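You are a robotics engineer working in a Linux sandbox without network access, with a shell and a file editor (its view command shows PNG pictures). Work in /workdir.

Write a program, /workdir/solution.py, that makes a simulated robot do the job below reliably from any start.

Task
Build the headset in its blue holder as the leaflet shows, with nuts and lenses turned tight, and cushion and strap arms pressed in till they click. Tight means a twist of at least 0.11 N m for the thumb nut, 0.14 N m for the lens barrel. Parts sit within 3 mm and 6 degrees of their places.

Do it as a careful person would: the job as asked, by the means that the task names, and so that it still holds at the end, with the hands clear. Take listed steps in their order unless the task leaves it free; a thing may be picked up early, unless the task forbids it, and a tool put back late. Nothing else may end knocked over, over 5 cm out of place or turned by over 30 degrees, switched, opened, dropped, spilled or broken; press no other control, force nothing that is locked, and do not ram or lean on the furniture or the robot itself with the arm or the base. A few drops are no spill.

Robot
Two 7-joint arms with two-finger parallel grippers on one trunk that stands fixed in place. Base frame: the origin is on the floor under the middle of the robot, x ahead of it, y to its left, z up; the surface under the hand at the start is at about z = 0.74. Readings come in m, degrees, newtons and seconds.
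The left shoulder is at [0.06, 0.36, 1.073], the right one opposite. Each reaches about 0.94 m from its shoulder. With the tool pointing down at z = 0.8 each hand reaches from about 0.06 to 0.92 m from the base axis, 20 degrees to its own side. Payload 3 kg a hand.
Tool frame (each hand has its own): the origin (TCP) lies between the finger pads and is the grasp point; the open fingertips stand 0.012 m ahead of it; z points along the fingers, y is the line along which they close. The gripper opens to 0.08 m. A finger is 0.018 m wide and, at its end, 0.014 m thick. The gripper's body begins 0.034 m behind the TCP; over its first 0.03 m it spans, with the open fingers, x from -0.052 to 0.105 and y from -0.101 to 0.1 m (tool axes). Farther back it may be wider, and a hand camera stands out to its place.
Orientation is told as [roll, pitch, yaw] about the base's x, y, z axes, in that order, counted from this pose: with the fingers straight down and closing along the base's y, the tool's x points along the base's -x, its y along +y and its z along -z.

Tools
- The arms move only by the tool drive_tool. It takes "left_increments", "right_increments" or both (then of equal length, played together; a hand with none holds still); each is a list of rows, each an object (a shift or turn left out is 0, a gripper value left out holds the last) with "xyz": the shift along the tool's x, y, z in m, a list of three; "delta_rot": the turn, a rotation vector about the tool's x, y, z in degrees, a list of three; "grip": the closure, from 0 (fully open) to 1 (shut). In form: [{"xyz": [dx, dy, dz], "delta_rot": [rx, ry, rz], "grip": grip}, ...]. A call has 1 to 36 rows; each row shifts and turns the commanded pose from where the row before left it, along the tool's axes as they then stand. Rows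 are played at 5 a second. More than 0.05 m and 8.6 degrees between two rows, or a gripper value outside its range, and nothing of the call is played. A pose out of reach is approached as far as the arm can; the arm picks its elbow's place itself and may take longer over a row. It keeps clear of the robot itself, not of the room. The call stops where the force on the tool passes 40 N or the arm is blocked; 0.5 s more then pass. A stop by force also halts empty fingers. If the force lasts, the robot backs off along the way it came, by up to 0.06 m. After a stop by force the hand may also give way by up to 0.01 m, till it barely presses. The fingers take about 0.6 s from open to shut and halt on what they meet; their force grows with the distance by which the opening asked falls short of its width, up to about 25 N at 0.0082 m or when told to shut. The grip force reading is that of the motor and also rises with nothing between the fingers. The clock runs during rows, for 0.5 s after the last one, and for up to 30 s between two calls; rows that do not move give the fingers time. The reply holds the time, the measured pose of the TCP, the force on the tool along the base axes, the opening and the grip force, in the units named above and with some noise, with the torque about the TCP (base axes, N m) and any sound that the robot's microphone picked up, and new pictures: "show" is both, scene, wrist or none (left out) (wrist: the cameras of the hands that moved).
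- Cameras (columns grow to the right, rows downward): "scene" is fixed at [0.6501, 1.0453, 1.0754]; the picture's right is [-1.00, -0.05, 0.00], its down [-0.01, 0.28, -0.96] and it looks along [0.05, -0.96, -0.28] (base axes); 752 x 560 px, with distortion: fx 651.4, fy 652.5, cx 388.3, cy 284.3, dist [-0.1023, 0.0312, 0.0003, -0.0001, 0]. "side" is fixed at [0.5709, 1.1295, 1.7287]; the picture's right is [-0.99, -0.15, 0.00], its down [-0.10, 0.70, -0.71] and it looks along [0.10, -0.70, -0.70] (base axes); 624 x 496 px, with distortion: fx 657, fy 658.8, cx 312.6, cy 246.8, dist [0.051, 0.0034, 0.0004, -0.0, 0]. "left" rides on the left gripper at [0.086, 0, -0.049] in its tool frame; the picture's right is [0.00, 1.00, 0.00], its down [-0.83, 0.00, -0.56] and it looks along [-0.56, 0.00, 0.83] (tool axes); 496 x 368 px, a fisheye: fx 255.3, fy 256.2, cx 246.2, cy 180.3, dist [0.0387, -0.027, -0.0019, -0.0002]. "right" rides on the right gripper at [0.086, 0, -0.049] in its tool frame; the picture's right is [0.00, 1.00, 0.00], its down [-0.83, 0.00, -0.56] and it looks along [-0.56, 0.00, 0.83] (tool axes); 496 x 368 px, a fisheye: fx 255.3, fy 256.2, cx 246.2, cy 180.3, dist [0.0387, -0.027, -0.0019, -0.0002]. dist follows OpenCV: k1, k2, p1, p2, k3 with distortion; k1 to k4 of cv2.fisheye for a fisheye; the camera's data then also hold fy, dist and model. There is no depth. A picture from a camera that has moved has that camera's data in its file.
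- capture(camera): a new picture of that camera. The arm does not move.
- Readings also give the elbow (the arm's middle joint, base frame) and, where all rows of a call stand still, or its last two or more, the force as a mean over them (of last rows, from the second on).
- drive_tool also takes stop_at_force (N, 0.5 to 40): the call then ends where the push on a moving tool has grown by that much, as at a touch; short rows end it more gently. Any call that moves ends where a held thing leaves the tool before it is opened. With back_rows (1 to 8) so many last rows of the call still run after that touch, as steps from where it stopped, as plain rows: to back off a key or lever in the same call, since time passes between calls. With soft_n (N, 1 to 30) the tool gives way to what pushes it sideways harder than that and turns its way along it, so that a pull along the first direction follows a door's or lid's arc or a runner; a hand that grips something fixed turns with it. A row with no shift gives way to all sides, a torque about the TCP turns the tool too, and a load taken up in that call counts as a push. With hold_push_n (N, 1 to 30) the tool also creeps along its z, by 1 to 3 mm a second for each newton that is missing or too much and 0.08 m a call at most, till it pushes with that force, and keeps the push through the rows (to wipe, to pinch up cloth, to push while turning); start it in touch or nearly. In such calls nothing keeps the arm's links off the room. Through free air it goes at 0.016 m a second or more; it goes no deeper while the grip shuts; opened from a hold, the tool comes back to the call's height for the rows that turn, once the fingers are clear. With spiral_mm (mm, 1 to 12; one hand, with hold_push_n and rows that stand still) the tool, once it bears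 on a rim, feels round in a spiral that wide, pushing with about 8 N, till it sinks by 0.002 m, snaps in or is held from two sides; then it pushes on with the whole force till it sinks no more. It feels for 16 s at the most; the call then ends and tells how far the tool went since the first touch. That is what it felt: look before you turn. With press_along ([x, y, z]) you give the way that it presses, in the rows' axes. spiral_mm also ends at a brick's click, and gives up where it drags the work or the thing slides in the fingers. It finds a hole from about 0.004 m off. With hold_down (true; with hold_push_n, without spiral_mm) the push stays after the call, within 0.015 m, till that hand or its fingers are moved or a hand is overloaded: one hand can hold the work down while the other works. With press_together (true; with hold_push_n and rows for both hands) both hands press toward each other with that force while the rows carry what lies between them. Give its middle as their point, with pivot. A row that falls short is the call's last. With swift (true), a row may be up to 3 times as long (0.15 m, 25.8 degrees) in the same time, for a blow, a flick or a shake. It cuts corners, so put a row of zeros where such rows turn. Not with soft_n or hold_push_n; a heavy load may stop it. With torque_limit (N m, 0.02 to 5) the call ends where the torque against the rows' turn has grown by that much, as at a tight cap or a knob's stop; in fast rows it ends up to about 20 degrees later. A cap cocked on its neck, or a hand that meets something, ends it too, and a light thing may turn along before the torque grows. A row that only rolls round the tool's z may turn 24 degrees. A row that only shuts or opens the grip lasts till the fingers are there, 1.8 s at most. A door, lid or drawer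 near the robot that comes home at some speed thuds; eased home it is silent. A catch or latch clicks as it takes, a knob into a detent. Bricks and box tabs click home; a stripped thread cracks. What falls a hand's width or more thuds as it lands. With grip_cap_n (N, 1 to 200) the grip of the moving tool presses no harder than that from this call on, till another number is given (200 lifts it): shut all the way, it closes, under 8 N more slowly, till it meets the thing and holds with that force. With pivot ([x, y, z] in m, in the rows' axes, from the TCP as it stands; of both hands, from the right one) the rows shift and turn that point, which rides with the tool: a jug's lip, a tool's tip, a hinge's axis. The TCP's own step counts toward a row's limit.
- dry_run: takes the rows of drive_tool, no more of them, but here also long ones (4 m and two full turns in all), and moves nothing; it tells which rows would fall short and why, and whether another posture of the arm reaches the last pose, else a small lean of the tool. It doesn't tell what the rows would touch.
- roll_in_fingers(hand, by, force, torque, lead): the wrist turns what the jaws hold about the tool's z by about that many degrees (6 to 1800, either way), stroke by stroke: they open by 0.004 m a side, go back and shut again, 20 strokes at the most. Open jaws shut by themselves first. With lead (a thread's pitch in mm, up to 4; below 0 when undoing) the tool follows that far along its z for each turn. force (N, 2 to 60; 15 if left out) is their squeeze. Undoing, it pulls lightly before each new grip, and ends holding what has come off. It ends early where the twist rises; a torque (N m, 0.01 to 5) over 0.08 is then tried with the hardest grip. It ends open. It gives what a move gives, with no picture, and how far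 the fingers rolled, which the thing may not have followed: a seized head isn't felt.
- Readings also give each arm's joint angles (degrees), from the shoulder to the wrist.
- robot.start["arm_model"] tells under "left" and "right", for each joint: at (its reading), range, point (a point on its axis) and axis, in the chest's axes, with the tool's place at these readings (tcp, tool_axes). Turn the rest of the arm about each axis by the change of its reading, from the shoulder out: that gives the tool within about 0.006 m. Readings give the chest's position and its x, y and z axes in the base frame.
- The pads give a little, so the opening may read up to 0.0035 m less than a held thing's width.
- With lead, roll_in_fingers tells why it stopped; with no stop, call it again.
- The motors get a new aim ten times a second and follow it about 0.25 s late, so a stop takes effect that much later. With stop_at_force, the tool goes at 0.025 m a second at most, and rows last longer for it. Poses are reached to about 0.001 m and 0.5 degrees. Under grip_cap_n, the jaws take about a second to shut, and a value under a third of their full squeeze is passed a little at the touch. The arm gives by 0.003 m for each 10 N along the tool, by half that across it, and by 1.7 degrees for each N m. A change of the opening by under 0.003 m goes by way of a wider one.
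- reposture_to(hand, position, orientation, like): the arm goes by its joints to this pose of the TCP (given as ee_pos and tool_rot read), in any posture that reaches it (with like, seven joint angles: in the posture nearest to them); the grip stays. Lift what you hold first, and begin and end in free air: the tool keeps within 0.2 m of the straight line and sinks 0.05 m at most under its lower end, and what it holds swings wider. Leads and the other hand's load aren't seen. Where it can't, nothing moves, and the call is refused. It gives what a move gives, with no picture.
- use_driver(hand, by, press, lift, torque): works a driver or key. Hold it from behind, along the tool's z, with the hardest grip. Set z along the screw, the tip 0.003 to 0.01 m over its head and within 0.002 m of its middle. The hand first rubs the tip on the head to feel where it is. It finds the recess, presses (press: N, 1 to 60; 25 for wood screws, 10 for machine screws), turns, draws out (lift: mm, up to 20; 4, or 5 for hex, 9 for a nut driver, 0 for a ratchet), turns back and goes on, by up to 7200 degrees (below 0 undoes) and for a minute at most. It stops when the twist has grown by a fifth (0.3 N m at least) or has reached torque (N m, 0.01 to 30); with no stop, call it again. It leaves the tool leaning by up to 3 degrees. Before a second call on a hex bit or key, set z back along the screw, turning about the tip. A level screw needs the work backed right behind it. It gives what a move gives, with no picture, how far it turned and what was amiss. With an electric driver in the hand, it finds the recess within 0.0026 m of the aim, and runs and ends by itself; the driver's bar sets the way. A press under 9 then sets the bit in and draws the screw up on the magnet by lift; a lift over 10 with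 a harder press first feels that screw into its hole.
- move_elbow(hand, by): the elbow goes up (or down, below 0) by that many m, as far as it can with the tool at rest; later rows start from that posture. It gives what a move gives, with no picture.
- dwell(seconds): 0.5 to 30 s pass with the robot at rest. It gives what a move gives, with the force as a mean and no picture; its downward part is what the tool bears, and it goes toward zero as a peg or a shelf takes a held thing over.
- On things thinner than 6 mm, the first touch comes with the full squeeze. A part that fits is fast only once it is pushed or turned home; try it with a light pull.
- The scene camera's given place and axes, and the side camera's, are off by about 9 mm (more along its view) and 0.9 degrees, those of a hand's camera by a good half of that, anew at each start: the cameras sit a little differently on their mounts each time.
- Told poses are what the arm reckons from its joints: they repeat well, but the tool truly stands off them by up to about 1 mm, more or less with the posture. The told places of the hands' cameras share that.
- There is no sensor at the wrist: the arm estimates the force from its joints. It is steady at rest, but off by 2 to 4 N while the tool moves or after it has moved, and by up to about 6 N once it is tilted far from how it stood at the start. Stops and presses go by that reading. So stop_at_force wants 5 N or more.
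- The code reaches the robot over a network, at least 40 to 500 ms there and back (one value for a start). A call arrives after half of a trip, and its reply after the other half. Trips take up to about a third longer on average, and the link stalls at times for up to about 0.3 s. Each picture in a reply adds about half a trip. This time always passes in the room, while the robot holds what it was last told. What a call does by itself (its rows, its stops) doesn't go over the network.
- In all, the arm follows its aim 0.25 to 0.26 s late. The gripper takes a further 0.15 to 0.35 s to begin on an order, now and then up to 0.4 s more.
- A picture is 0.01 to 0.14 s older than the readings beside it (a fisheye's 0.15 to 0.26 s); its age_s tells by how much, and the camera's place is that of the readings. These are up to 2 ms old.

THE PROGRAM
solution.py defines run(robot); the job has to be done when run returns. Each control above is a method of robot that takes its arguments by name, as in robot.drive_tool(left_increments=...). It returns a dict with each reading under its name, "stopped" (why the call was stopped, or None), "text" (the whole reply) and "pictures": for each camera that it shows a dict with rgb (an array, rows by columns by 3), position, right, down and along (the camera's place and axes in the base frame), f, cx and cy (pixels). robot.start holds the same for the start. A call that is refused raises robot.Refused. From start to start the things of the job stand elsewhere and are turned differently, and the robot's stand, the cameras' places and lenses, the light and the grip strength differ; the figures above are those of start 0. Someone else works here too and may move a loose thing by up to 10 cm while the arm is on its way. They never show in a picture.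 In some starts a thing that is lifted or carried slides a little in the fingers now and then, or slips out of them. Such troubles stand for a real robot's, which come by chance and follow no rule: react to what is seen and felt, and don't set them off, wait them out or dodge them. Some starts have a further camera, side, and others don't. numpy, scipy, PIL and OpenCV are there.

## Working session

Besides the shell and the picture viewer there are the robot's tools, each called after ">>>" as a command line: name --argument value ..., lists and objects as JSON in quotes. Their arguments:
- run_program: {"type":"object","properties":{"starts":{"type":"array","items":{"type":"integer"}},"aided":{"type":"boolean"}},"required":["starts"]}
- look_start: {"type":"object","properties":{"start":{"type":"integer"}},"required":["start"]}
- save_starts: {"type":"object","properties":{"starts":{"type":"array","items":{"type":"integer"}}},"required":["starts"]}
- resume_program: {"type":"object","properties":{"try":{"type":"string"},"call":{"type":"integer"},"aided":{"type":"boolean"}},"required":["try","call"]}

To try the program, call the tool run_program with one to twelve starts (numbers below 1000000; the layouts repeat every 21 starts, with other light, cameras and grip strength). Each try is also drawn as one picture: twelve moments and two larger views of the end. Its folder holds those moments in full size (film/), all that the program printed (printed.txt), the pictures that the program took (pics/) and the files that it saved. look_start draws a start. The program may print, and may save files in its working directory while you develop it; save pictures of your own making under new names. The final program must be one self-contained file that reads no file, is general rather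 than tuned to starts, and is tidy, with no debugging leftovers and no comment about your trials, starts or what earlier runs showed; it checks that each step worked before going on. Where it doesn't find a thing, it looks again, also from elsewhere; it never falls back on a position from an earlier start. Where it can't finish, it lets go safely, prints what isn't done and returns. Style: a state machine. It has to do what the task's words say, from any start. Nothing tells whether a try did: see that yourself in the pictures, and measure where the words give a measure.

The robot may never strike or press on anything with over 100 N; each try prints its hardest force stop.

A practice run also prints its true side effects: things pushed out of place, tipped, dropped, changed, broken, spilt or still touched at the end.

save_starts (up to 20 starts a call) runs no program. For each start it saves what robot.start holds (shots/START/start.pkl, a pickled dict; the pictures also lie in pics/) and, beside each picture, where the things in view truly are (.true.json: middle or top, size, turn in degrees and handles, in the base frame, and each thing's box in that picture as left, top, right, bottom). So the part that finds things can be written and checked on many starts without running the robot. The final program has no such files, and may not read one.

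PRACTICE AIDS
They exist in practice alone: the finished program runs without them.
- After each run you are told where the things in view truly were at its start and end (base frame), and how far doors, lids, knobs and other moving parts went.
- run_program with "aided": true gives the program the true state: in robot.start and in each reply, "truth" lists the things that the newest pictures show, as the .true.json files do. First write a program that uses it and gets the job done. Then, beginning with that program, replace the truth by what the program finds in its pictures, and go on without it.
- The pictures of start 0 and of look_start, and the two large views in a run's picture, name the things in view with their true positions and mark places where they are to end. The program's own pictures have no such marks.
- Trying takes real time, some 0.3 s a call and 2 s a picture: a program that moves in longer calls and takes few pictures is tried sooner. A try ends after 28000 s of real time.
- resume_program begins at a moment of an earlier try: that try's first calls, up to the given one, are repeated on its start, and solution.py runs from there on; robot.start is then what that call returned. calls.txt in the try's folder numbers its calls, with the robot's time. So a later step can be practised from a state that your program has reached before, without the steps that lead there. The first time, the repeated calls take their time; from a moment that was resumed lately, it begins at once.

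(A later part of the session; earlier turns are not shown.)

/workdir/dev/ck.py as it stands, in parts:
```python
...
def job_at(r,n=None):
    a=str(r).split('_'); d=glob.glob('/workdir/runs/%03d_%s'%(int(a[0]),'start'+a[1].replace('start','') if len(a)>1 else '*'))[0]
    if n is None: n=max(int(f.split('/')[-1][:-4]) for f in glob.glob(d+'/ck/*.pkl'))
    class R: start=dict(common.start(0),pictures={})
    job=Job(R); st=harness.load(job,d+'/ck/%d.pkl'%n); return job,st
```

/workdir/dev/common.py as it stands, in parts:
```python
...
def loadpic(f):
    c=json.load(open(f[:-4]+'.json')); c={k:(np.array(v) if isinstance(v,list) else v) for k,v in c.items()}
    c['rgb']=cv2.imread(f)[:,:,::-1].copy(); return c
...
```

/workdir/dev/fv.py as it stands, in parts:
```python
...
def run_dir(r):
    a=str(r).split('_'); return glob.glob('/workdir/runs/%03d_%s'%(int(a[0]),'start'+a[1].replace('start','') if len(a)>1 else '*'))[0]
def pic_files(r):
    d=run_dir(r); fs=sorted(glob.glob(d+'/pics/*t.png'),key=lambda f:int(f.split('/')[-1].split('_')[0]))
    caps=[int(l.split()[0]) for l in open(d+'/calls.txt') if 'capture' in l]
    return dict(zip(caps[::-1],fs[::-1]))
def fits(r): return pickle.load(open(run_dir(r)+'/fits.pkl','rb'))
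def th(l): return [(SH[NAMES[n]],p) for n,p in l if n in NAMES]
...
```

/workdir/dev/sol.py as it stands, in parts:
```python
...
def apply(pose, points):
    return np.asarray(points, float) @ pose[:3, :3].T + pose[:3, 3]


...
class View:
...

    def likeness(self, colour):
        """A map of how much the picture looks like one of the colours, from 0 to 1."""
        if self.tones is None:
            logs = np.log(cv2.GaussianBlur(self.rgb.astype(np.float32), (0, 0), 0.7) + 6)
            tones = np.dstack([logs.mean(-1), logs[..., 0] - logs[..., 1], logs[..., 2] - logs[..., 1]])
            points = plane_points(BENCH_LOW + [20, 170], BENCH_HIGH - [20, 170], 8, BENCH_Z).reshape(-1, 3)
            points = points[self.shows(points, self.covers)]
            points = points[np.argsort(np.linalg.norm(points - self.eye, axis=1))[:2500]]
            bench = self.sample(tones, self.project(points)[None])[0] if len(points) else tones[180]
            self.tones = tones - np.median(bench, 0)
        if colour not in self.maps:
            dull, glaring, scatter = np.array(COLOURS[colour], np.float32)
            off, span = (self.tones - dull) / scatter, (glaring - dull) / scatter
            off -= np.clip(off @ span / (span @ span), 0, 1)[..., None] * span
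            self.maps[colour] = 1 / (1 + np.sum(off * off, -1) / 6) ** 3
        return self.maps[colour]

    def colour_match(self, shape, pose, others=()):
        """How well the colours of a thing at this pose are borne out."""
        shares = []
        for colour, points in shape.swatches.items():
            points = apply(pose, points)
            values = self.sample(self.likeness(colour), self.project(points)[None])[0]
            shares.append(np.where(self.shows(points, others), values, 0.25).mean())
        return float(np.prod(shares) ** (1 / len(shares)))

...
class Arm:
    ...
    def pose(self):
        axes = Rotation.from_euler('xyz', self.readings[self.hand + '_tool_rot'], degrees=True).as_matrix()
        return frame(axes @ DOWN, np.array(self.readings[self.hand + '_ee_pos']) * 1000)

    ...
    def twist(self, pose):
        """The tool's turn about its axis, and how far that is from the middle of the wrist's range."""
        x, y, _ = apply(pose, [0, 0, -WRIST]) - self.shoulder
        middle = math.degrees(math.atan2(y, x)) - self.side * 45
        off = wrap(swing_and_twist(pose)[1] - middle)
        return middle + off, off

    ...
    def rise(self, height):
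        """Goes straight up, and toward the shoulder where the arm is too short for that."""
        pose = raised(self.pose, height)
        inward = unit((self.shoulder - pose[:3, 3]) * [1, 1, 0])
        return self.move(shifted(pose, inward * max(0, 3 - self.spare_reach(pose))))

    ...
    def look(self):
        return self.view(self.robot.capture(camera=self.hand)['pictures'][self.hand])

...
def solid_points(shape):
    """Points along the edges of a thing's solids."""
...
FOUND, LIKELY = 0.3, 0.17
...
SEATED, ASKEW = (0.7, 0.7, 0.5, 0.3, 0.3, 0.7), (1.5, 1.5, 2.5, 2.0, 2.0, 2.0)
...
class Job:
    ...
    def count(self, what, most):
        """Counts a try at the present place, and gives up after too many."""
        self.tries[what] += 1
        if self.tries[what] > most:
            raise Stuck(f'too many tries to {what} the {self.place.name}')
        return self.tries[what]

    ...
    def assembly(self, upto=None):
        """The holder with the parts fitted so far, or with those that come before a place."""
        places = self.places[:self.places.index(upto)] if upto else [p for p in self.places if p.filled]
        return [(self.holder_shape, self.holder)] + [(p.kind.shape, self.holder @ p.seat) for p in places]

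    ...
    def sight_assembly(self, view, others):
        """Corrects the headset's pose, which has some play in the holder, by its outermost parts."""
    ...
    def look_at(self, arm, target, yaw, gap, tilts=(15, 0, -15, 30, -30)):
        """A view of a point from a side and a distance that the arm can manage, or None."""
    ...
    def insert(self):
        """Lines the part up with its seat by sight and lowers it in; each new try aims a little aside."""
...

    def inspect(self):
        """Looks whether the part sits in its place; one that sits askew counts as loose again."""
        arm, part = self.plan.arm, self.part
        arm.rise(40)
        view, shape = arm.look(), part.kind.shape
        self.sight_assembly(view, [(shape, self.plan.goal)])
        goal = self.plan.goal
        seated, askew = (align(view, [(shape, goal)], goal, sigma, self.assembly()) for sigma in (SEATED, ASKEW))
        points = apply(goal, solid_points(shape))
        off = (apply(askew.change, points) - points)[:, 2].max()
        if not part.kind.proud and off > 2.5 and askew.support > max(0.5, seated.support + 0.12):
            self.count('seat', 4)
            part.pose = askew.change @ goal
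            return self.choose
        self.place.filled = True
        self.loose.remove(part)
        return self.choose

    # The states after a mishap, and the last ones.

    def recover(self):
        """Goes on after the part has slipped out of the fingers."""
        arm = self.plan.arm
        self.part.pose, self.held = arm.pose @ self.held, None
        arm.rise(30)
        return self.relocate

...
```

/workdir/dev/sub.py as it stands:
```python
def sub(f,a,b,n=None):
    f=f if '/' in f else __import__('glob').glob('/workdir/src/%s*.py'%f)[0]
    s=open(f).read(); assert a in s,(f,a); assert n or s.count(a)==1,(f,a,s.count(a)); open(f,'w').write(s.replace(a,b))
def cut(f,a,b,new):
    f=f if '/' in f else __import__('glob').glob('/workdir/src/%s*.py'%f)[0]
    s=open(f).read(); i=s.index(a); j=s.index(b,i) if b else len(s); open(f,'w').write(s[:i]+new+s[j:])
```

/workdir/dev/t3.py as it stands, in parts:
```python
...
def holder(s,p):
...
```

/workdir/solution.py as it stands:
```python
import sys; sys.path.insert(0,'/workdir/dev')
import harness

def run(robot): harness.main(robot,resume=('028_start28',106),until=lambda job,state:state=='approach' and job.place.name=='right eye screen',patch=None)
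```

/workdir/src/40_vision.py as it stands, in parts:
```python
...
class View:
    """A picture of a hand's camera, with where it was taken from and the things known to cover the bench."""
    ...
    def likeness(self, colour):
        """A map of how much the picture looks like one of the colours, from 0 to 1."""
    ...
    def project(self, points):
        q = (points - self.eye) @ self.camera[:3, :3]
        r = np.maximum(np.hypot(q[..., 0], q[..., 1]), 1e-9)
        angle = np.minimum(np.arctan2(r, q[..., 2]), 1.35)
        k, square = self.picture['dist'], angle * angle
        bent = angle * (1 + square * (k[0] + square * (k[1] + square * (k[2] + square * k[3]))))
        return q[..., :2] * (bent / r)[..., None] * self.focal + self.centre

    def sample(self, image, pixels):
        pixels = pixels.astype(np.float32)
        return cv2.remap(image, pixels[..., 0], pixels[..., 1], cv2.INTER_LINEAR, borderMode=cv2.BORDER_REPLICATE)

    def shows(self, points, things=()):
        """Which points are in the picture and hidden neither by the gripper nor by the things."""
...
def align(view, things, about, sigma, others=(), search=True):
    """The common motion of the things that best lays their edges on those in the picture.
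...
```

```bash
cd /workdir; cat src/60_planning.py; cat dev/harness.py dev/try.sh dev/lg.sh dev/build.sh
```

```text
# ---------------------------------------------------------------- planning

BACK_OF_BENCH = 1050.0
LOOK_HEIGHT = 45.0
RELEASE_GAP = 5.0

# An arm with a grasp, how wide its fingers come, and what speaks against it.
Hold = collections.namedtuple('Hold', 'cost arm grasp opening')
# A hold that takes a part to a goal, which is its seat or a free spot on the way there.
Plan = collections.namedtuple('Plan', 'cost arm grasp opening goal final')


def box_points(low, high, spacing):
    """Points on the surface of a box."""
    axes = [np.linspace(a, b, max(2, math.ceil((b - a) / spacing) + 1)) for a, b in zip(low, high)]
    points = np.stack(np.meshgrid(*axes), -1).reshape(-1, 3)
    return points[np.any((points == low) | (points == high), 1)]


@functools.cache
def gripper_balls(opening):
    """The gripper and wrist as small balls in the tool's frame: their middles and radii."""
    boxes = gripper_boxes(opening)
    fingers = np.concatenate([box_points(low, high, 4.6) for low, high in boxes[:8]])
    body = np.concatenate([box_points(low, high, 12) for low, high in boxes[8:]])
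    wrist = box_points(np.array([-45, -45, -200]), np.array([45, 45, -110]), 30)
    radii = np.repeat([0.0, 5.0, 15.0], [len(fingers), len(body), len(wrist)])
    return np.concatenate([fingers, body, wrist]), radii


@functools.cache
def solid_points(shape):
    """Points along the edges of a thing's solids."""
    points = []
    for low, high, outline, _ in shape.prisms:
        length = np.linalg.norm(np.roll(outline, -1, 0) - outline, axis=1).sum()
        ring = np.r_[outline[::max(1, len(outline) // 8)], around(outline, math.ceil(length / 6))]
        points += [np.c_[ring, np.full(len(ring), z)] for z in (low, high)]
    return np.concatenate(points)


def room(points, things, radii=0.0, enough=Shape.BORDER):
    """The least distance from points or balls to any of the things, up to what is enough."""
    radii = np.broadcast_to(radii, len(points))
    least, low, high = min(enough, Shape.BORDER - radii.max()), points.min(0), points.max(0)
    for shape, pose in things:
        if math.dist(pose[:3, 3], np.clip(pose[:3, 3], low, high)) < shape.extent:
            local = (points - pose[:3, 3]) @ pose[:3, :3]
            slack = (Shape.BORDER - least - radii)[:, None]
            near = np.all((local > shape.box[0] + slack) & (local < shape.box[1] - slack), 1)
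            if near.any():
                least = min(least, float((shape.clearance(local[near]) - radii[near]).min()))
    return least


def gripper_room(tool, opening, things, enough=4.0):
    """The least distance from the gripper to the things, the bench and what stands at its back."""
    points, radii = gripper_balls(round(opening))
    points = apply(tool, points)
    free = np.minimum(points[:, 2] - BENCH_Z + 0.5, BACK_OF_BENCH - points[:, 0]) - radii
    return room(points, things, radii, min(enough, float(free.min())))


def strain(arm, tool, rise):
    """What it costs an arm to work between a pose and some way over it; infinite if it can't."""
    reach = min(arm.spare_reach(tool), arm.spare_reach(raised(tool, rise)))
    if reach < 2 or tool[2, 2] > -0.55 or (twist := arm.spare_twist(tool)) < 10:
        return math.inf
    return max(0, 35 - reach) ** 2 / 300 + max(0, 30 - twist) / 10


def pick_hold(arm, shape, grasp, pose, things):
    """How an arm would take a loose part with a grasp, or None."""
    tool, holds = pose @ grasp.pose, []
    cost = strain(arm, tool, LOOK_HEIGHT + 25)
    for gap, extra in ((14, 0.0), (9, 0.5), (5, 1.5)) if cost < math.inf else ():
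        opening = min(WIDEST, grasp.width + gap)
        free = gripper_room(tool, opening, things)
        if free >= 0.7 and gripper_room(tool, opening, [(shape, pose)]) >= 0.5:
            holds.append(Hold(cost + extra + 0.4 * (4 - free) + 1.5 * max(0, 1.8 - free), arm, grasp, opening))
            if free > 3:
                break
    return min(holds, key=lambda hold: hold.cost, default=None)


def pick_holds(arms, part, things):
    """All ways to take a part, the best first."""
    holds = (pick_hold(arm, part.kind.shape, grasp, part.pose, things) for arm in arms for grasp in part.grasps)
    return sorted(filter(None, holds), key=lambda hold: hold.cost + hold.grasp.cost)


def drop_cost(arm, kind, grasp, goal, things, final, limit=math.inf):
    """What it costs an arm to bring a part to a goal with a grasp and let go; infinite from a limit on."""
    if final and not grasp.firm:
        return math.inf
    tool, screwing = goal @ grasp.pose, final and kind.thread
    cost = strain(arm, tool, kind.hover + 25)
    if screwing and cost < limit:
        cost = 2 * cost + max(0, 80 - arm.spare_twist(tool)) / 10
    if cost >= limit or screwing and any(
            gripper_room(tool @ placed(yaw=yaw), 1.55 * grasp.width, things) <= 1 for yaw in (0, 25, 50)):
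        return math.inf
    free = min(gripper_room(tool, grasp.width + gap, things) for gap in (0, RELEASE_GAP))
    cost += max(0, 3 - free) * 0.6
    return cost if cost < limit and free >= 0.7 else math.inf


def free_roll(arm, tool, width, things):
    """The angles between which an upright tool can roll about a round part and open from it."""
    limits = []
    for way in -5, 5:
        angle = 0
        while abs(angle) < 280:
            pose = tool @ placed(yaw=angle + way)
            if arm.spare_twist(pose) < 28 or min(gripper_room(pose, width * k, things) for k in (1.0, 1.55)) < 1.0:
                break
            angle += way
        limits.append(angle)
    return limits


def equivalents(shape, pose, step=15):
    """The poses in which a part looks the same."""
    return [pose @ placed(yaw=yaw) for yaw in range(0, 360, shape.period or step)]


def direct_plan(holds, kind, seat, things):
    """The best way straight to the seat, or None."""
    best, limit, hopeless = None, math.inf, set()
    for hold in holds:
        cost = hold.cost + hold.grasp.cost
        if cost < limit and hold.grasp.firm and hold.arm not in hopeless:
            for goal in equivalents(kind.shape, seat):
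                total = cost + drop_cost(hold.arm, kind, hold.grasp, goal, things, True, limit - cost)
                if total < limit:
                    best, limit = Plan(total, hold.arm, hold.grasp, hold.opening, goal, True), total
            if not kind.shape.period:
                hopeless.add(hold.arm)
    return best


def free_spots(shape, near, things):
    """Poses on the bench where a part could lie, the nearest to a point first, with how cramped they are."""
    spots = plane_points(BENCH_LOW + 60, BENCH_HIGH - [200, 60], 20, BENCH_Z).reshape(-1, 3)
    for spot in spots[np.argsort(np.linalg.norm(spots[:, :2] - near, axis=1))]:
        if room(spot[None] + [0, 0, 2], things) >= 32:
            for yaw in range(0, 360, 30) if shape.period else (0,):
                pose = placed(*spot, yaw)
                if (free := room(apply(pose, solid_points(shape)), things)) >= 22:
                    yield pose, (Shape.BORDER - free) / 15


def plan_to_spot(holds, kind, near, things, onward=lambda spot, limit: 0.0):
    """The best way to a free spot, counting what the way onward from there costs; or None."""
    best, limit, workable = None, math.inf, 0
    for spot, cramped in itertools.islice(free_spots(kind.shape, near, things), 500 if holds else 0):
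        later = cramped + onward(spot, limit - cramped - holds[0].cost)
        for hold, goal in itertools.product(holds[:12], equivalents(kind.shape, spot, 60)):
            cost = later + hold.cost + hold.grasp.cost / 2
            if cost < limit:
                cost += drop_cost(hold.arm, kind, hold.grasp, goal, things, False, limit - cost)
                if cost < limit:
                    best, limit = Plan(cost, hold.arm, hold.grasp, hold.opening, goal, False), cost
        workable += best is not None
        if workable >= 60:
            break
    return best


def staged_plan(arms, holds, part, seat, things, later):
    """The best first leg of a way to the seat over a free spot of the bench, or None.

    later are the things as they will be when the part's turn comes.
    """
    kind, endings = part.kind, []
    for arm, grasp in itertools.product(arms, part.grasps if holds else ()):
        goals = equivalents(kind.shape, seat, 360)
        cost = grasp.cost + min(drop_cost(arm, kind, grasp, goal, later, True) for goal in goals)
        if cost < math.inf:
            endings.append((cost, arm, grasp))
    endings = sorted(endings, key=lambda ending: ending[0])[:10]

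    def onward(spot, limit):
        least = math.inf
        for cost, arm, grasp in endings:
            if cost < min(least, limit) and (hold := pick_hold(arm, kind.shape, grasp, spot, later)):
                least = min(least, cost + hold.cost)
        return least

    near = (part.pose[:2, 3] + seat[:2, 3]) / 2 - [80, 0]
    return plan_to_spot(holds, kind, near, things, onward) if endings else None


def plan_move(arms, part, seat, things):
    """How to move a loose part toward its seat, or None if no hand can."""
    holds = pick_holds(arms, part, things)
    direct = direct_plan(holds, part.kind, seat, things)
    if direct and direct.cost < 3.5 + 4 * part.moves:
        return direct
    staged = staged_plan(arms, holds, part, seat, things, things)
    return staged if staged and (not direct or staged.cost + 2 < direct.cost) else direct


def within_grasp(arms, part, things):
    """Whether some hand can take a part without strain."""
    holds = (pick_hold(arm, part.kind.shape, grasp, part.pose, things) for grasp in part.grasps for arm in arms)
    return any(hold and hold.cost < 3 for hold in holds)
"""dev wrapper: logs calls and fits, checkpoints the job at each state, resumes"""
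import sys,os,pickle,json,time,io,traceback,glob
sys.path.insert(0,'/workdir/dev')
import numpy as np, sol
from sol import *
np.set_printoptions(suppress=True,linewidth=220,precision=2)
LOG=open('log.txt','w'); FITS=[]; REPLIES=[]
def log(*a): print(*a,file=LOG,flush=True)
def f(x,n=1): return '['+' '.join(('%.*f'%(n,v)) for v in np.ravel(x))+']'
def short(t):
    for a,b in (('stopped in row','STOP'),(' (left hand)',''),(' (right hand)',''),(': the force on the tool changed by as much as was asked',' force'),("; the commanded pose now lies on the row's line, as far along as the tool got",''),('; the commanded pose is now the measured one',' cmd=meas')): t=t.replace(a,b)
    return t
class Wrap:
    def __init__(s,robot,n): s.r=robot; s.start=robot.start; s.n=n; s.job=None; s.Refused=robot.Refused
    def __getattr__(s,name):
        def call(**k):
            s.n+=1
            try: r=getattr(s.r,name)(**k)
            except Exception as e: log('#%d'%s.n,name,'REFUSED',e); raise
            for p in r.get('pictures',{}).values(): p['n']=s.n
            h=k.get('hand') or k.get('camera') or ('left' if 'left_increments' in k else 'right')
            o=' '.join('%s=%s'%(a.replace('stop_at_force','saf'),b) for a,b in k.items() if 'increments' not in a and a not in('hand','camera','press_along'))
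            extra=[l for l in r['text'].split('\n') if l.strip() and not l.startswith(('left_','right_','chest ','t:')) and 'allow a turn' not in l and 'pics/' not in l]
            if h+'_ee_pos' in r:
                ax=Rotation.from_euler('xyz',r[h+'_tool_rot'],degrees=True).as_matrix()@DOWN; T=frame(ax,np.array(r[h+'_ee_pos'])*1e3); j=s.job; rel=''
                if j is not None and j.held is not None and j.plan is not None: rel='pg'+f(np.r_[(inverse(j.holder)@T@j.held)[:3,3]-(inverse(j.holder)@j.plan.goal)[:3,3],turn_of(inverse(j.holder)@T@j.held@inverse(j.plan.goal)@j.holder)],2)
                log('  #%d %.0fs'%(s.n,r['t']),h[0].upper(),name if name!='drive_tool' else '%dr'%len(k[h+'_increments']),o or '',f(T[:3,3]),rel or f(r[h+'_tool_rot']),'w%.1f'%(r[h+'_width']*1e3),'F',f(r[h+'_ft_force']),'Tz %.2f'%r[h+'_torque'][2],'q7 %.0f'%r[h+'_joint angles'][6],short(' | '.join(extra))[:400])
            if r.get('stopped') and 'changed by as much' not in r['stopped']: log('      STOPPED',r['stopped'])
            if name=='capture' and 'truth' in r and s.job.plan is not None:
                j=s.job; T=r['truth']; T=T['things'] if isinstance(T,dict) else T; w=j.part.kind.name.split()[-1]; near=j.plan.arm.pose[:2,3]
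                hit=sorted([t for t in T if t['name'].endswith(w)],key=lambda t:np.hypot(*(np.array(t['centre'][:2])*1e3-near)))[:1]
                for t in hit: log('      TRUE',t['name'],t['centre'],'yaw',t['yaw'],'tilt',t['tilt'],t['foot_top_z'])
            elif h+'_ee_pos' not in r and name!='capture': log('  #%d'%s.n,name,' | '.join(extra)[:400])
            return r
        return call
def names(job):
    d={id(p.kind.shape):p.kind.name for p in job.places}; d.update({id(job.holder_shape):'holder',id(job.cover_shape):'cover',id(job.stand_shape):'stand',id(job.leaflet_shape):'leaflet'}); return d
def shapes(job):
    d={p.kind.name:p.kind.shape for p in job.places}; d.update(holder=job.holder_shape,stand=job.stand_shape,leaflet=job.leaflet_shape); return d
def save(job,state,n):
    class P(pickle.Pickler):
        def persistent_id(s,o):
            if isinstance(o,Kind): return ('kind',o.name)
            if isinstance(o,Place): return ('place',o.name)
            if isinstance(o,Arm): return ('arm',o.hand)
    os.makedirs('ck',exist_ok=True)
    d={k:v for k,v in vars(job).items() if k not in('arms','places','views') and not isinstance(v,Shape)}
    P(open('ck/%d.pkl'%n,'wb')).dump((d,[p.filled for p in job.places],[a.mount for a in job.arms],state))
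def load(job,path):
    class U(pickle.Unpickler):
        def persistent_load(s,i): return {'kind':{p.kind.name:p.kind for p in job.places},'place':{p.name:p for p in job.places},'arm':{a.hand:a for a in job.arms}}[i[0]][i[1]]
    d,fl,ms,state=U(open(path,'rb')).load(); vars(job).update(d)
    for p,x in zip(job.places,fl): p.filled=x is not None and x is not False
    for a,m in zip(job.arms,ms): a.mount=m; a.covers=job.assembly()[:1] if job.holder is not None else ()
    return state
def main(robot,resume=None,until=None,patch=None):
    n=resume[1] if resume else 0
    w=Wrap(robot,n); w.start=dict(w.start); w.start.setdefault('pictures',{})
    if resume and 'left_ee_pos' not in w.start: w.start=dict(w.dwell(seconds=.5))
    job=Job(w); w.job=job; N=names(job); state='find_holder'
    if resume: state=load(job,'/workdir/runs/%s/ck/%d.pkl'%resume); log('resumed',resume,state)
    raw=sol.align
    def al(view,things,about,sigma,*a,**k):
        r=raw(view,things,about,sigma,*a,**k); st=[x.name for x in traceback.extract_stack()]
        if 'sightings' not in st and 'calibrate' not in st:
            log('     fit p%s'%view.picture.get('n'),N.get(id(things[0][0])),'sup %.2f n%d'%(r.support,r.count),f(six_of(inverse(about)@r.change@about),2))
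            FITS.append((view.picture.get('n'),view.tool,view.mount,view.width,[(N.get(id(s)),r.change@p) for s,p in things],[(N.get(id(s)),p) for s,p in (a[0] if a else k.get('others',()))]))
        return r
    sol.align=al
    raw2=sol.sightings
    def si(view,shape,*a,**k):
        r=raw2(view,shape,*a,**k)
        if state in('relocate','search') and [x for x in r if x.merit>.15] and shape is job.part.kind.shape or state in('find_holder','find_leaflet'): log('     seen p%s'%view.picture.get('n'),N.get(id(shape)),[(round(x.merit,2),f(six_of(x.pose)[[0,1,5]],0)) for x in r if x.merit>.1])
        return r
    sol.sightings=si; sol.print=lambda *a:(print(*a),log(*a))
    if patch: patch(job,log)
    t0=time.time()
    try:
        while state:
            save(job,state,w.n); P=job.plan
            log('%s @%d'%(state.upper(),w.n),*([job.place.name,'<-',job.part.kind.name,P.arm.hand,'tilt',P.grasp.tilt,'final' if P.final else 'stage','cost %.1f'%P.cost,'open',P.opening,f(six_of(job.part.pose)[[0,1,5]])] if state=='approach' else []))
            if until and until(job,state): break
            was=state
            state=job.step(getattr(job,state))
            state=state and state.__name__
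            if was=='survey':
                log('  mounts',[f(six_of(inverse(MOUNT)@a.mount),2) for a in job.arms],'holder',f(six_of(job.holder),2)); log('  parts',[(p.kind.name.split()[-1],None if p.pose is None else f(np.r_[p.pose[:2,3],yaw_of(p.pose)],0)) for p in job.loose])
            if was=='find_leaflet': log('  leaflet',f(six_of(job.stand@inverse(LEAN))))
    except Stuck as e: log('STUCK',e); print('STUCK',e)
    except Exception: log(traceback.format_exc()); print(traceback.format_exc()[-1500:])
    finally: pickle.dump(FITS,open('fits.pkl','wb'))
    print('done',[p.name for p in job.places if p.filled][-1:],'calls',w.n,'real %.0f'%(time.time()-t0))
#!/bin/bash
# try.sh 'resume' 'until expr' [patch module]
cd /workdir; dev/build.sh
cat > solution.py <<P
import sys; sys.path.insert(0,'/workdir/dev')
import harness
${3:+import $3}
def run(robot): harness.main(robot,resume=${1:-None},until=lambda job,state:${2:-False},patch=${3:+$3.patch or }None)
P
#!/bin/bash
# lg.sh RUN[_N] [from-pattern] [width]
r=${1%%_*}; s=${1#$r}; s=${s#_}; s=${s#start}
grep -v "^CHOOSE\|^CARRY\|^PICK" /workdir/runs/$(printf %03d $((10#$r)))_start${s:-*}/log.txt | sed -n "/${2:-.}/,\$p" | cut -c1-${3:-170}
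#!/bin/bash
cd /workdir; python3 - <<'P'
import glob
parts=[open(f).read().strip('\n') for f in sorted(glob.glob('src/*.py'))]
open('/workdir/dev/sol.py','w').write('\n\n\n'.join(parts)+'\n')
P
```

```bash
cd /workdir; cat dev/seatcol.py; cat dev/ck.py; cat dev/ev.py; cat dev/sub.py; ls runs | tail -20; nproc
```

```text
import sys; sys.path.insert(0,'/workdir/dev')
from fv import *
import collections
R=collections.defaultdict(list)
for r in sys.argv[1:]:
    L=open(run_dir(r)+'/log.txt').read(); ns=[int(n) for n in re.findall(r'INSPECT @\d+\n(?:.*\n){1,4}?\s+fit p(\d+)',L)]
    F=fits(r); pf=pic_files(r)
    for n in ns:
        m,tool,mount,width,things,others=[f for f in F if f[0]==n][1]
        v=View(common.loadpic(pf[n]),tool,mount,width); (s,p),=th(things); o=th(others); v.covers=o[:1]
        sup=align(v,[(s,p)],p,(.1,)*6,o,False).support
        for nm,q in(('',p),(' off',shifted(p,[0,0,0]) if 0 else None)):
            if q is None: continue
            sh=[]
            for c,pts in s.swatches.items():
                if c!='bench':
                    pts=apply(q,pts); ok=v.shows(pts,o); val=v.sample(v.likeness(c),v.project(pts)[None])[0]; sh.append(np.where(ok,val,.25).mean())
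            R[things[0][0]].append((sup,np.prod(sh)**(1/len(sh)),r,n))
for k,v in R.items(): print(k,' '.join('%.2f/%.2f'%x[:2] for x in sorted(v,key=lambda x:x[0]*x[1])[:7]),min(v,key=lambda x:x[0]*x[1])[2:])
import sys,os; sys.path.insert(0,'/workdir/dev')
os.chdir('/tmp')
import harness, glob, common
from sol import *
def job_at(r,n=None):
    a=str(r).split('_'); d=glob.glob('/workdir/runs/%03d_%s'%(int(a[0]),'start'+a[1].replace('start','') if len(a)>1 else '*'))[0]
    if n is None: n=max(int(f.split('/')[-1][:-4]) for f in glob.glob(d+'/ck/*.pkl'))
    class R: start=dict(common.start(0),pictures={})
    job=Job(R); st=harness.load(job,d+'/ck/%d.pkl'%n); return job,st
"""compact list of the unusual events of runs"""
import sys,re,glob
for pat in sys.argv[1:]:
  a=pat.split('_')
  for f in sorted(glob.glob('/workdir/runs/%03d_start%s/log.txt'%(int(a[0]),a[1] if len(a)>1 else '*'))):
    out=[]; cur=''; prev=''; tight=0
    for l in open(f):
        w=l.split()
        if not w: continue
        if l.startswith('APPROACH'):
            x=l.split('<-')[1].split(); i=x.index('tilt'); cur=x[i-2][:3]+x[i-1][0].upper()
            if 'stage' in l: out.append('>'+cur)
        if w[0] in('RELOCATE','RECOVER','BACK_OFF','PUT_BACK','SEARCH','PRESS','GIVE_UP','DRAG','RESEAT','RIGHT_UP') or w[0]=='INSERT' and prev=='INSERT' or w[0]=='CHOOSE' and prev=='APPROACH': out.append('%s:%s%s'%(cur,w[0].lower(),w[1]))
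        if w[0]=='TIGHTEN': tight+=1
        if w[0]=='INSPECT' and tight: out+=['%s:tight%d'%(cur,tight)] if tight>1 else []; tight=0
        if w[0]=='STOPPED' and 'rose to' not in l: out.append('[%s]'%' '.join(w[1:])[:90])
        for k in('thud','crack','out of reach','REFUSED','Traceback'):
            if k in l: out.append('[%s %s]'%(k,w[0]))
        if re.match('[A-Z_]+ @',l): prev=w[0]
    s=' '.join(out); print(f.split('/')[3],s[:1500])
def sub(f,a,b,n=None):
    f=f if '/' in f else __import__('glob').glob('/workdir/src/%s*.py'%f)[0]
    s=open(f).read(); assert a in s,(f,a); assert n or s.count(a)==1,(f,a,s.count(a)); open(f,'w').write(s.replace(a,b))
def cut(f,a,b,new):
    f=f if '/' in f else __import__('glob').glob('/workdir/src/%s*.py'%f)[0]
    s=open(f).read(); i=s.index(a); j=s.index(b,i) if b else len(s); open(f,'w').write(s[:i]+new+s[j:])
019_start5
020_start5
021_start5
022_start5
023_start5
024_start5
025_start5
026_start1
026_start16
026_start7
027_start1
027_start16
028_start21
028_start25
028_start28
028_start32
028_start33
028_start35
029_start33
030_start28
2
```

```bash
cd /workdir; cat > dev/seatmiss.py <<'E'
import sys; sys.path.insert(0,'/workdir/dev')
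from fv import *
import collections, ck, sol
R=collections.defaultdict(lambda:([],[]))
def like(v,c,ext):
    v.likeness(c); dull,gl,sc=np.array(COLOURS[c],np.float32); best=0
    for sh in ext:
        off,span=(v.tones+[sh,0,0]-dull)/sc,(gl-dull)/sc
        off=off-np.clip(off@span/(span@span),0,1)[...,None]*span
        best=np.maximum(best,1/(1+np.sum(off*off,-1)/6)**3)
    return best.astype(np.float32)
def score(v,s,p,o):
    f=align(v,[(s,p)],p,SEATED,o); sh=[];sh2=[]
    for c,pts in s.swatches.items():
        if c!='bench':
            pts=apply(p,pts); ok=v.shows(pts,o)
            for out,ext in((sh,(0,)),(sh2,(0,.25,.5))):
                val=v.sample(like(v,c,ext),v.project(pts)[None])[0]; out.append(np.where(ok,val,.25).mean())
    return f.support,np.prod(sh)**(1/len(sh)),np.prod(sh2)**(1/len(sh))
for r in sys.argv[1:]:
    L=open(run_dir(r)+'/log.txt').read(); ns=[(int(a),int(n)) for a,n in re.findall(r'INSPECT @(\d+)\n(?:.*\n){1,4}?\s+fit p(\d+)',L)]
    F=fits(r); pf=pic_files(r)
    for a,n in ns:
        job,_=ck.job_at(r,a)
        m,tool,mount,width,things,others=[f for f in F if f[0]==n][1]
        v=View(common.loadpic(pf[n]),tool,mount,width,job.assembly()[:1]); (s,p),=th(things); o=th(others)
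        i=job.places.index(job.place); R[job.place.kind.name][0].append(score(v,job.place.kind.shape,p,o))
        if i+1<len(job.places):
            q=job.places[i+1]; R[q.kind.name][1].append(score(v,q.kind.shape,job.holder@q.seat,o+[(s,p)]))
for k,(a,b) in R.items():
    print(k); print('   seated ',' '.join('%.2f/%.2f/%.2f'%x for x in sorted(a,key=lambda x:x[0]*x[2])[:6])); print('   missing',' '.join('%.2f/%.2f/%.2f'%x for x in sorted(b,key=lambda x:-x[0]*x[2])[:6]))
E
python3 dev/seatmiss.py 27_1 27_16 28_21 28_25 28_32 28_35
```

```text
camera module
   seated  0.71/0.09/0.27 0.73/0.06/0.33 0.73/0.05/0.36 0.78/0.11/0.37 0.79/0.24/0.37 0.81/0.25/0.41
   missing 0.34/0.00/0.00 0.31/0.00/0.00 0.27/0.00/0.00 0.28/0.00/0.00 0.25/0.00/0.00 0.23/0.00/0.00
main board
   seated  0.49/0.39/0.87 0.51/0.21/0.88 0.60/0.26/0.87 0.58/0.60/0.92 0.63/0.39/0.95 0.68/0.76/0.96
   missing 0.17/0.01/0.01 0.13/0.01/0.01 0.12/0.01/0.01 0.13/0.01/0.01 0.17/0.01/0.01 0.10/0.01/0.01
fan
   seated  0.58/0.74/0.74 0.63/0.67/0.69 0.55/0.81/0.85 0.61/0.72/0.78 0.58/0.83/0.85 0.60/0.72/0.85
   missing 0.31/0.13/0.13 0.24/0.17/0.17 0.34/0.11/0.11 0.25/0.06/0.06 0.34/0.04/0.04 0.24/0.04/0.04
battery
   seated  0.72/0.64/0.64 0.74/0.61/0.63 0.71/0.72/0.75 0.78/0.72/0.72 0.80/0.85/0.85 0.75/0.93/0.93
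   missing 0.26/0.00/0.02 0.40/0.00/0.00 0.50/0.00/0.00 0.42/0.00/0.00 0.44/0.00/0.00 0.62/0.00/0.00
screen carrier
   seated  0.60/0.51/0.74 0.51/0.83/0.91 0.59/0.67/0.80 0.62/0.54/0.85 0.66/0.29/0.82 0.62/0.93/0.94
   missing 0.30/0.22/0.29 0.30/0.23/0.27 0.32/0.16/0.21 0.21/0.22/0.28 0.19/0.26/0.30 0.16/0.13/0.16
eye screen
   seated  0.08/0.29/0.53 0.65/0.54/0.65 0.63/0.60/0.70 0.76/0.56/0.64 0.68/0.65/0.73 0.61/0.54/0.84
   missing 0.39/0.26/0.33 0.34/0.36/0.37 0.35/0.34/0.35 0.33/0.26/0.26 0.33/0.19/0.19 0.27/0.22/0.23
visor housing
   seated  0.54/0.64/0.68 0.57/0.60/0.65 0.56/0.63/0.68 0.58/0.65/0.68 0.52/0.83/0.83 0.54/0.95/0.96
   missing 0.18/0.23/0.36 0.16/0.32/0.37 0.15/0.17/0.35 0.15/0.18/0.34 0.11/0.17/0.34 0.12/0.12/0.28
thumb nut
   seated  0.70/0.63/0.63 0.68/0.52/0.81 0.62/0.77/0.97 0.66/0.62/0.94 0.72/0.40/0.86 0.67/0.66/0.93
   missing 0.33/0.17/0.18 0.43/0.10/0.12 0.28/0.10/0.12 0.24/0.09/0.11 0.25/0.06/0.10 0.16/0.09/0.12
lens barrel
   seated  0.43/0.72/0.72 0.39/0.78/0.78 0.36/0.85/0.86 0.43/0.79/0.79 0.38/0.87/0.90 0.44/0.77/0.78
   missing 0.15/0.28/0.28 0.28/0.07/0.12 0.24/0.06/0.12 0.09/0.30/0.30 0.13/0.08/0.14 0.13/0.07/0.12
face cushion
   seated  0.49/0.57/0.65 0.47/0.69/0.76 0.49/0.64/0.75 0.54/0.57/0.71 0.51/0.69/0.78 0.54/0.71/0.76
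   missing 0.15/0.13/0.21 0.17/0.15/0.16 0.14/0.17/0.17 0.14/0.12/0.14 0.14/0.12/0.13 0.07/0.12/0.12
strap arm
   seated  0.48/0.10/0.45 0.51/0.07/0.46 0.55/0.08/0.43 0.52/0.12/0.45 0.53/0.10/0.45 0.50/0.11/0.48
   missing 0.32/0.29/0.62 0.28/0.32/0.64 0.20/0.20/0.41 0.09/0.25/0.34 0.07/0.25/0.32 0.00/0.25/0.25
```

```bash
cd /workdir; cat > /tmp/e.py <<'E'
import sys; sys.path.insert(0,'/workdir/dev')
from sub import *
sub('40','''    def likeness(self, colour):
        """A map of how much the picture looks like one of the colours, from 0 to 1."""''','''    def likeness(self, colour, shade=0.0):
        """A map of how much the picture looks like one of the colours, from 0 to 1; a shade may darken it."""''')
sub('40','''        if colour not in self.maps:''','''        if (colour, shade) not in self.maps:''')
sub('40','''            self.maps[colour] = 1 / (1 + np.sum(off * off, -1) / 6) ** 3
        return self.maps[colour]

    def colour_match(self, shape, pose, others=()):
        """How well the colours of a thing at this pose are borne out."""
        shares = []
        for colour, points in shape.swatches.items():
            points = apply(pose, points)
            values = self.sample(self.likeness(colour), self.project(points)[None])[0]
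            shares.append(np.where(self.shows(points, others), values, 0.25).mean())
''','''            off[..., 0] -= np.clip(off[..., 0], -shade / scatter[0], 0)
            self.maps[colour, shade] = 1 / (1 + np.sum(off * off, -1) / 6) ** 3
        return self.maps[colour, shade]

    def colour_match(self, shape, pose, others=(), fitted=False):
        """How well the colours of a thing at this pose are borne out. A fitted one lies in the hand's shadow."""
        shares = []
        for colour, points in shape.swatches.items():
            if not (fitted and colour == 'bench'):
                points = apply(pose, points)
                values = self.sample(self.likeness(colour, 0.5 * fitted), self.project(points)[None])[0]
                shares.append(np.where(self.shows(points, others), values, 0.25).mean())
''')
cut('70','    def inspect(self):','    # The states after a mishap','''    def inspect(self):
        """Looks whether the part sits in its place, if need be from more sides; else it is loose again."""
        arm, part, shape = self.plan.arm, self.part, self.part.kind.shape
        arm.rise(40)
        yaw = arm.twist(arm.pose)[0]
        for turned in 0, 50, -50:
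            view = turned and self.look_at(arm, self.plan.goal[:3, 3], yaw + turned, 140) or arm.look()
            self.sight_assembly(view, [(shape, self.plan.goal)])
            goal, others = self.plan.goal, self.assembly()
            seated, askew = (align(view, [(shape, goal)], goal, sigma, others) for sigma in (SEATED, ASKEW))
            points = apply(goal, solid_points(shape))
            off = (apply(askew.change, points) - points)[:, 2].max()
            if not part.kind.proud and off > 2.5 and askew.support > max(0.5, seated.support + 0.12):
                self.count('seat', 4)
                part.pose = askew.change @ goal
                return self.choose
            colours = 1 if part.kind.proud else view.colour_match(shape, goal, others, fitted=True)
            if seated.support > 0.65 or seated.support * colours > LIKELY:
                self.place.filled = True
                self.loose.remove(part)
                return self.choose
        return self.relocate

''')
E
python3 /tmp/e.py; dev/try.sh None False; python3 - <<'E'
import re
s=open('/workdir/dev/seatmiss.py').read()
s=s.replace("return f.support,np.prod(sh)**(1/len(sh)),np.prod(sh2)**(1/len(sh))","return f.support,np.prod(sh2)**(1/len(sh)),v.colour_match(s,p,o,True)")
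open('/workdir/dev/seatmiss.py','w').write(s)
E
python3 dev/seatmiss.py 27_1 28_21 28_25 28_35 | cut -c1-100; python3 - <<'E'
import sys; sys.path.insert(0,'/workdir/dev')
import ck
from sol import *
job,_=ck.job_at('27_1')
k=job.places[-1].kind
print([round(g.pose[2,2],2) for g in k.grasps if g.firm])
E
```

```text
camera module
   seated  0.73/0.33/0.26 0.71/0.27/0.28 0.73/0.36/0.33 0.79/0.37/0.37 0.78/0.37/0.38 0.80/0.44/0.42
   missing 0.34/0.00/0.00 0.27/0.00/0.00 0.28/0.00/0.00 0.25/0.00/0.00
main board
   seated  0.51/0.88/0.74 0.60/0.87/0.75 0.58/0.92/0.90 0.63/0.95/0.85
   missing 0.17/0.01/0.01 0.13/0.01/0.01 0.17/0.01/0.01 0.10/0.01/0.01
fan
   seated  0.58/0.74/0.74 0.63/0.69/0.69 0.61/0.78/0.78 0.60/0.85/0.85
   missing 0.31/0.13/0.13 0.24/0.17/0.17 0.25/0.06/0.06 0.24/0.04/0.04
battery
   seated  0.74/0.63/0.63 0.71/0.75/0.75 0.80/0.85/0.85 0.75/0.93/0.93
   missing 0.26/0.02/0.02 0.40/0.00/0.00 0.50/0.00/0.00 0.62/0.00/0.00
screen carrier
   seated  0.60/0.74/0.68 0.51/0.91/0.88 0.62/0.85/0.83 0.66/0.82/0.80
   missing 0.30/0.27/0.26 0.21/0.28/0.27 0.19/0.30/0.30 0.16/0.16/0.16
eye screen
   seated  0.08/0.53/0.47 0.65/0.65/0.65 0.63/0.70/0.69 0.68/0.73/0.72 0.61/0.84/0.81 0.71/0.83/0.77
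   missing 0.39/0.33/0.32 0.34/0.37/0.37 0.35/0.35/0.35 0.27/0.23/0.23 0.27/0.20/0.20 0.19/0.29/0.29
visor housing
   seated  0.54/0.68/0.69 0.57/0.65/0.66 0.58/0.68/0.69 0.52/0.83/0.84
   missing 0.16/0.37/0.36 0.15/0.34/0.32 0.15/0.35/0.29 0.11/0.34/0.29
thumb nut
   seated  0.70/0.63/0.63 0.68/0.81/0.77 0.72/0.86/0.78 0.62/0.97/0.94 0.66/0.94/0.90 0.67/0.93/0.89
   missing 0.43/0.12/0.12 0.28/0.12/0.12 0.24/0.11/0.11 0.16/0.12/0.12 0.31/0.03/0.03 0.26/0.02/0.02
lens barrel
   seated  0.43/0.72/0.72 0.36/0.86/0.85 0.39/0.78/0.78 0.44/0.78/0.77 0.43/0.79/0.79 0.42/0.81/0.81
   missing 0.15/0.28/0.28 0.28/0.12/0.09 0.24/0.12/0.08 0.14/0.11/0.09 0.16/0.10/0.08 0.13/0.12/0.09
face cushion
   seated  0.49/0.65/0.65 0.47/0.76/0.76 0.49/0.75/0.75 0.54/0.71/0.71
   missing 0.17/0.16/0.16 0.14/0.17/0.17 0.14/0.14/0.14 0.14/0.13/0.13
strap arm
   seated  0.48/0.45/0.47 0.52/0.45/0.44 0.50/0.48/0.47 0.55/0.43/0.44 0.51/0.46/0.47 0.57/0.46/0.45
   missing 0.32/0.62/0.52 0.20/0.41/0.35 0.09/0.34/0.27 0.00/0.25/0.25 0.00/0.25/0.25 0.00/0.25/0.25
[np.float64(-0.77), np.float64(-0.71), np.float64(-0.64), np.float64(-0.77), np.float64(-0.71), np.float64(-0.64), np.float64(-0.77), np.float64(-0.71), np.float64(-0.64)]
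```

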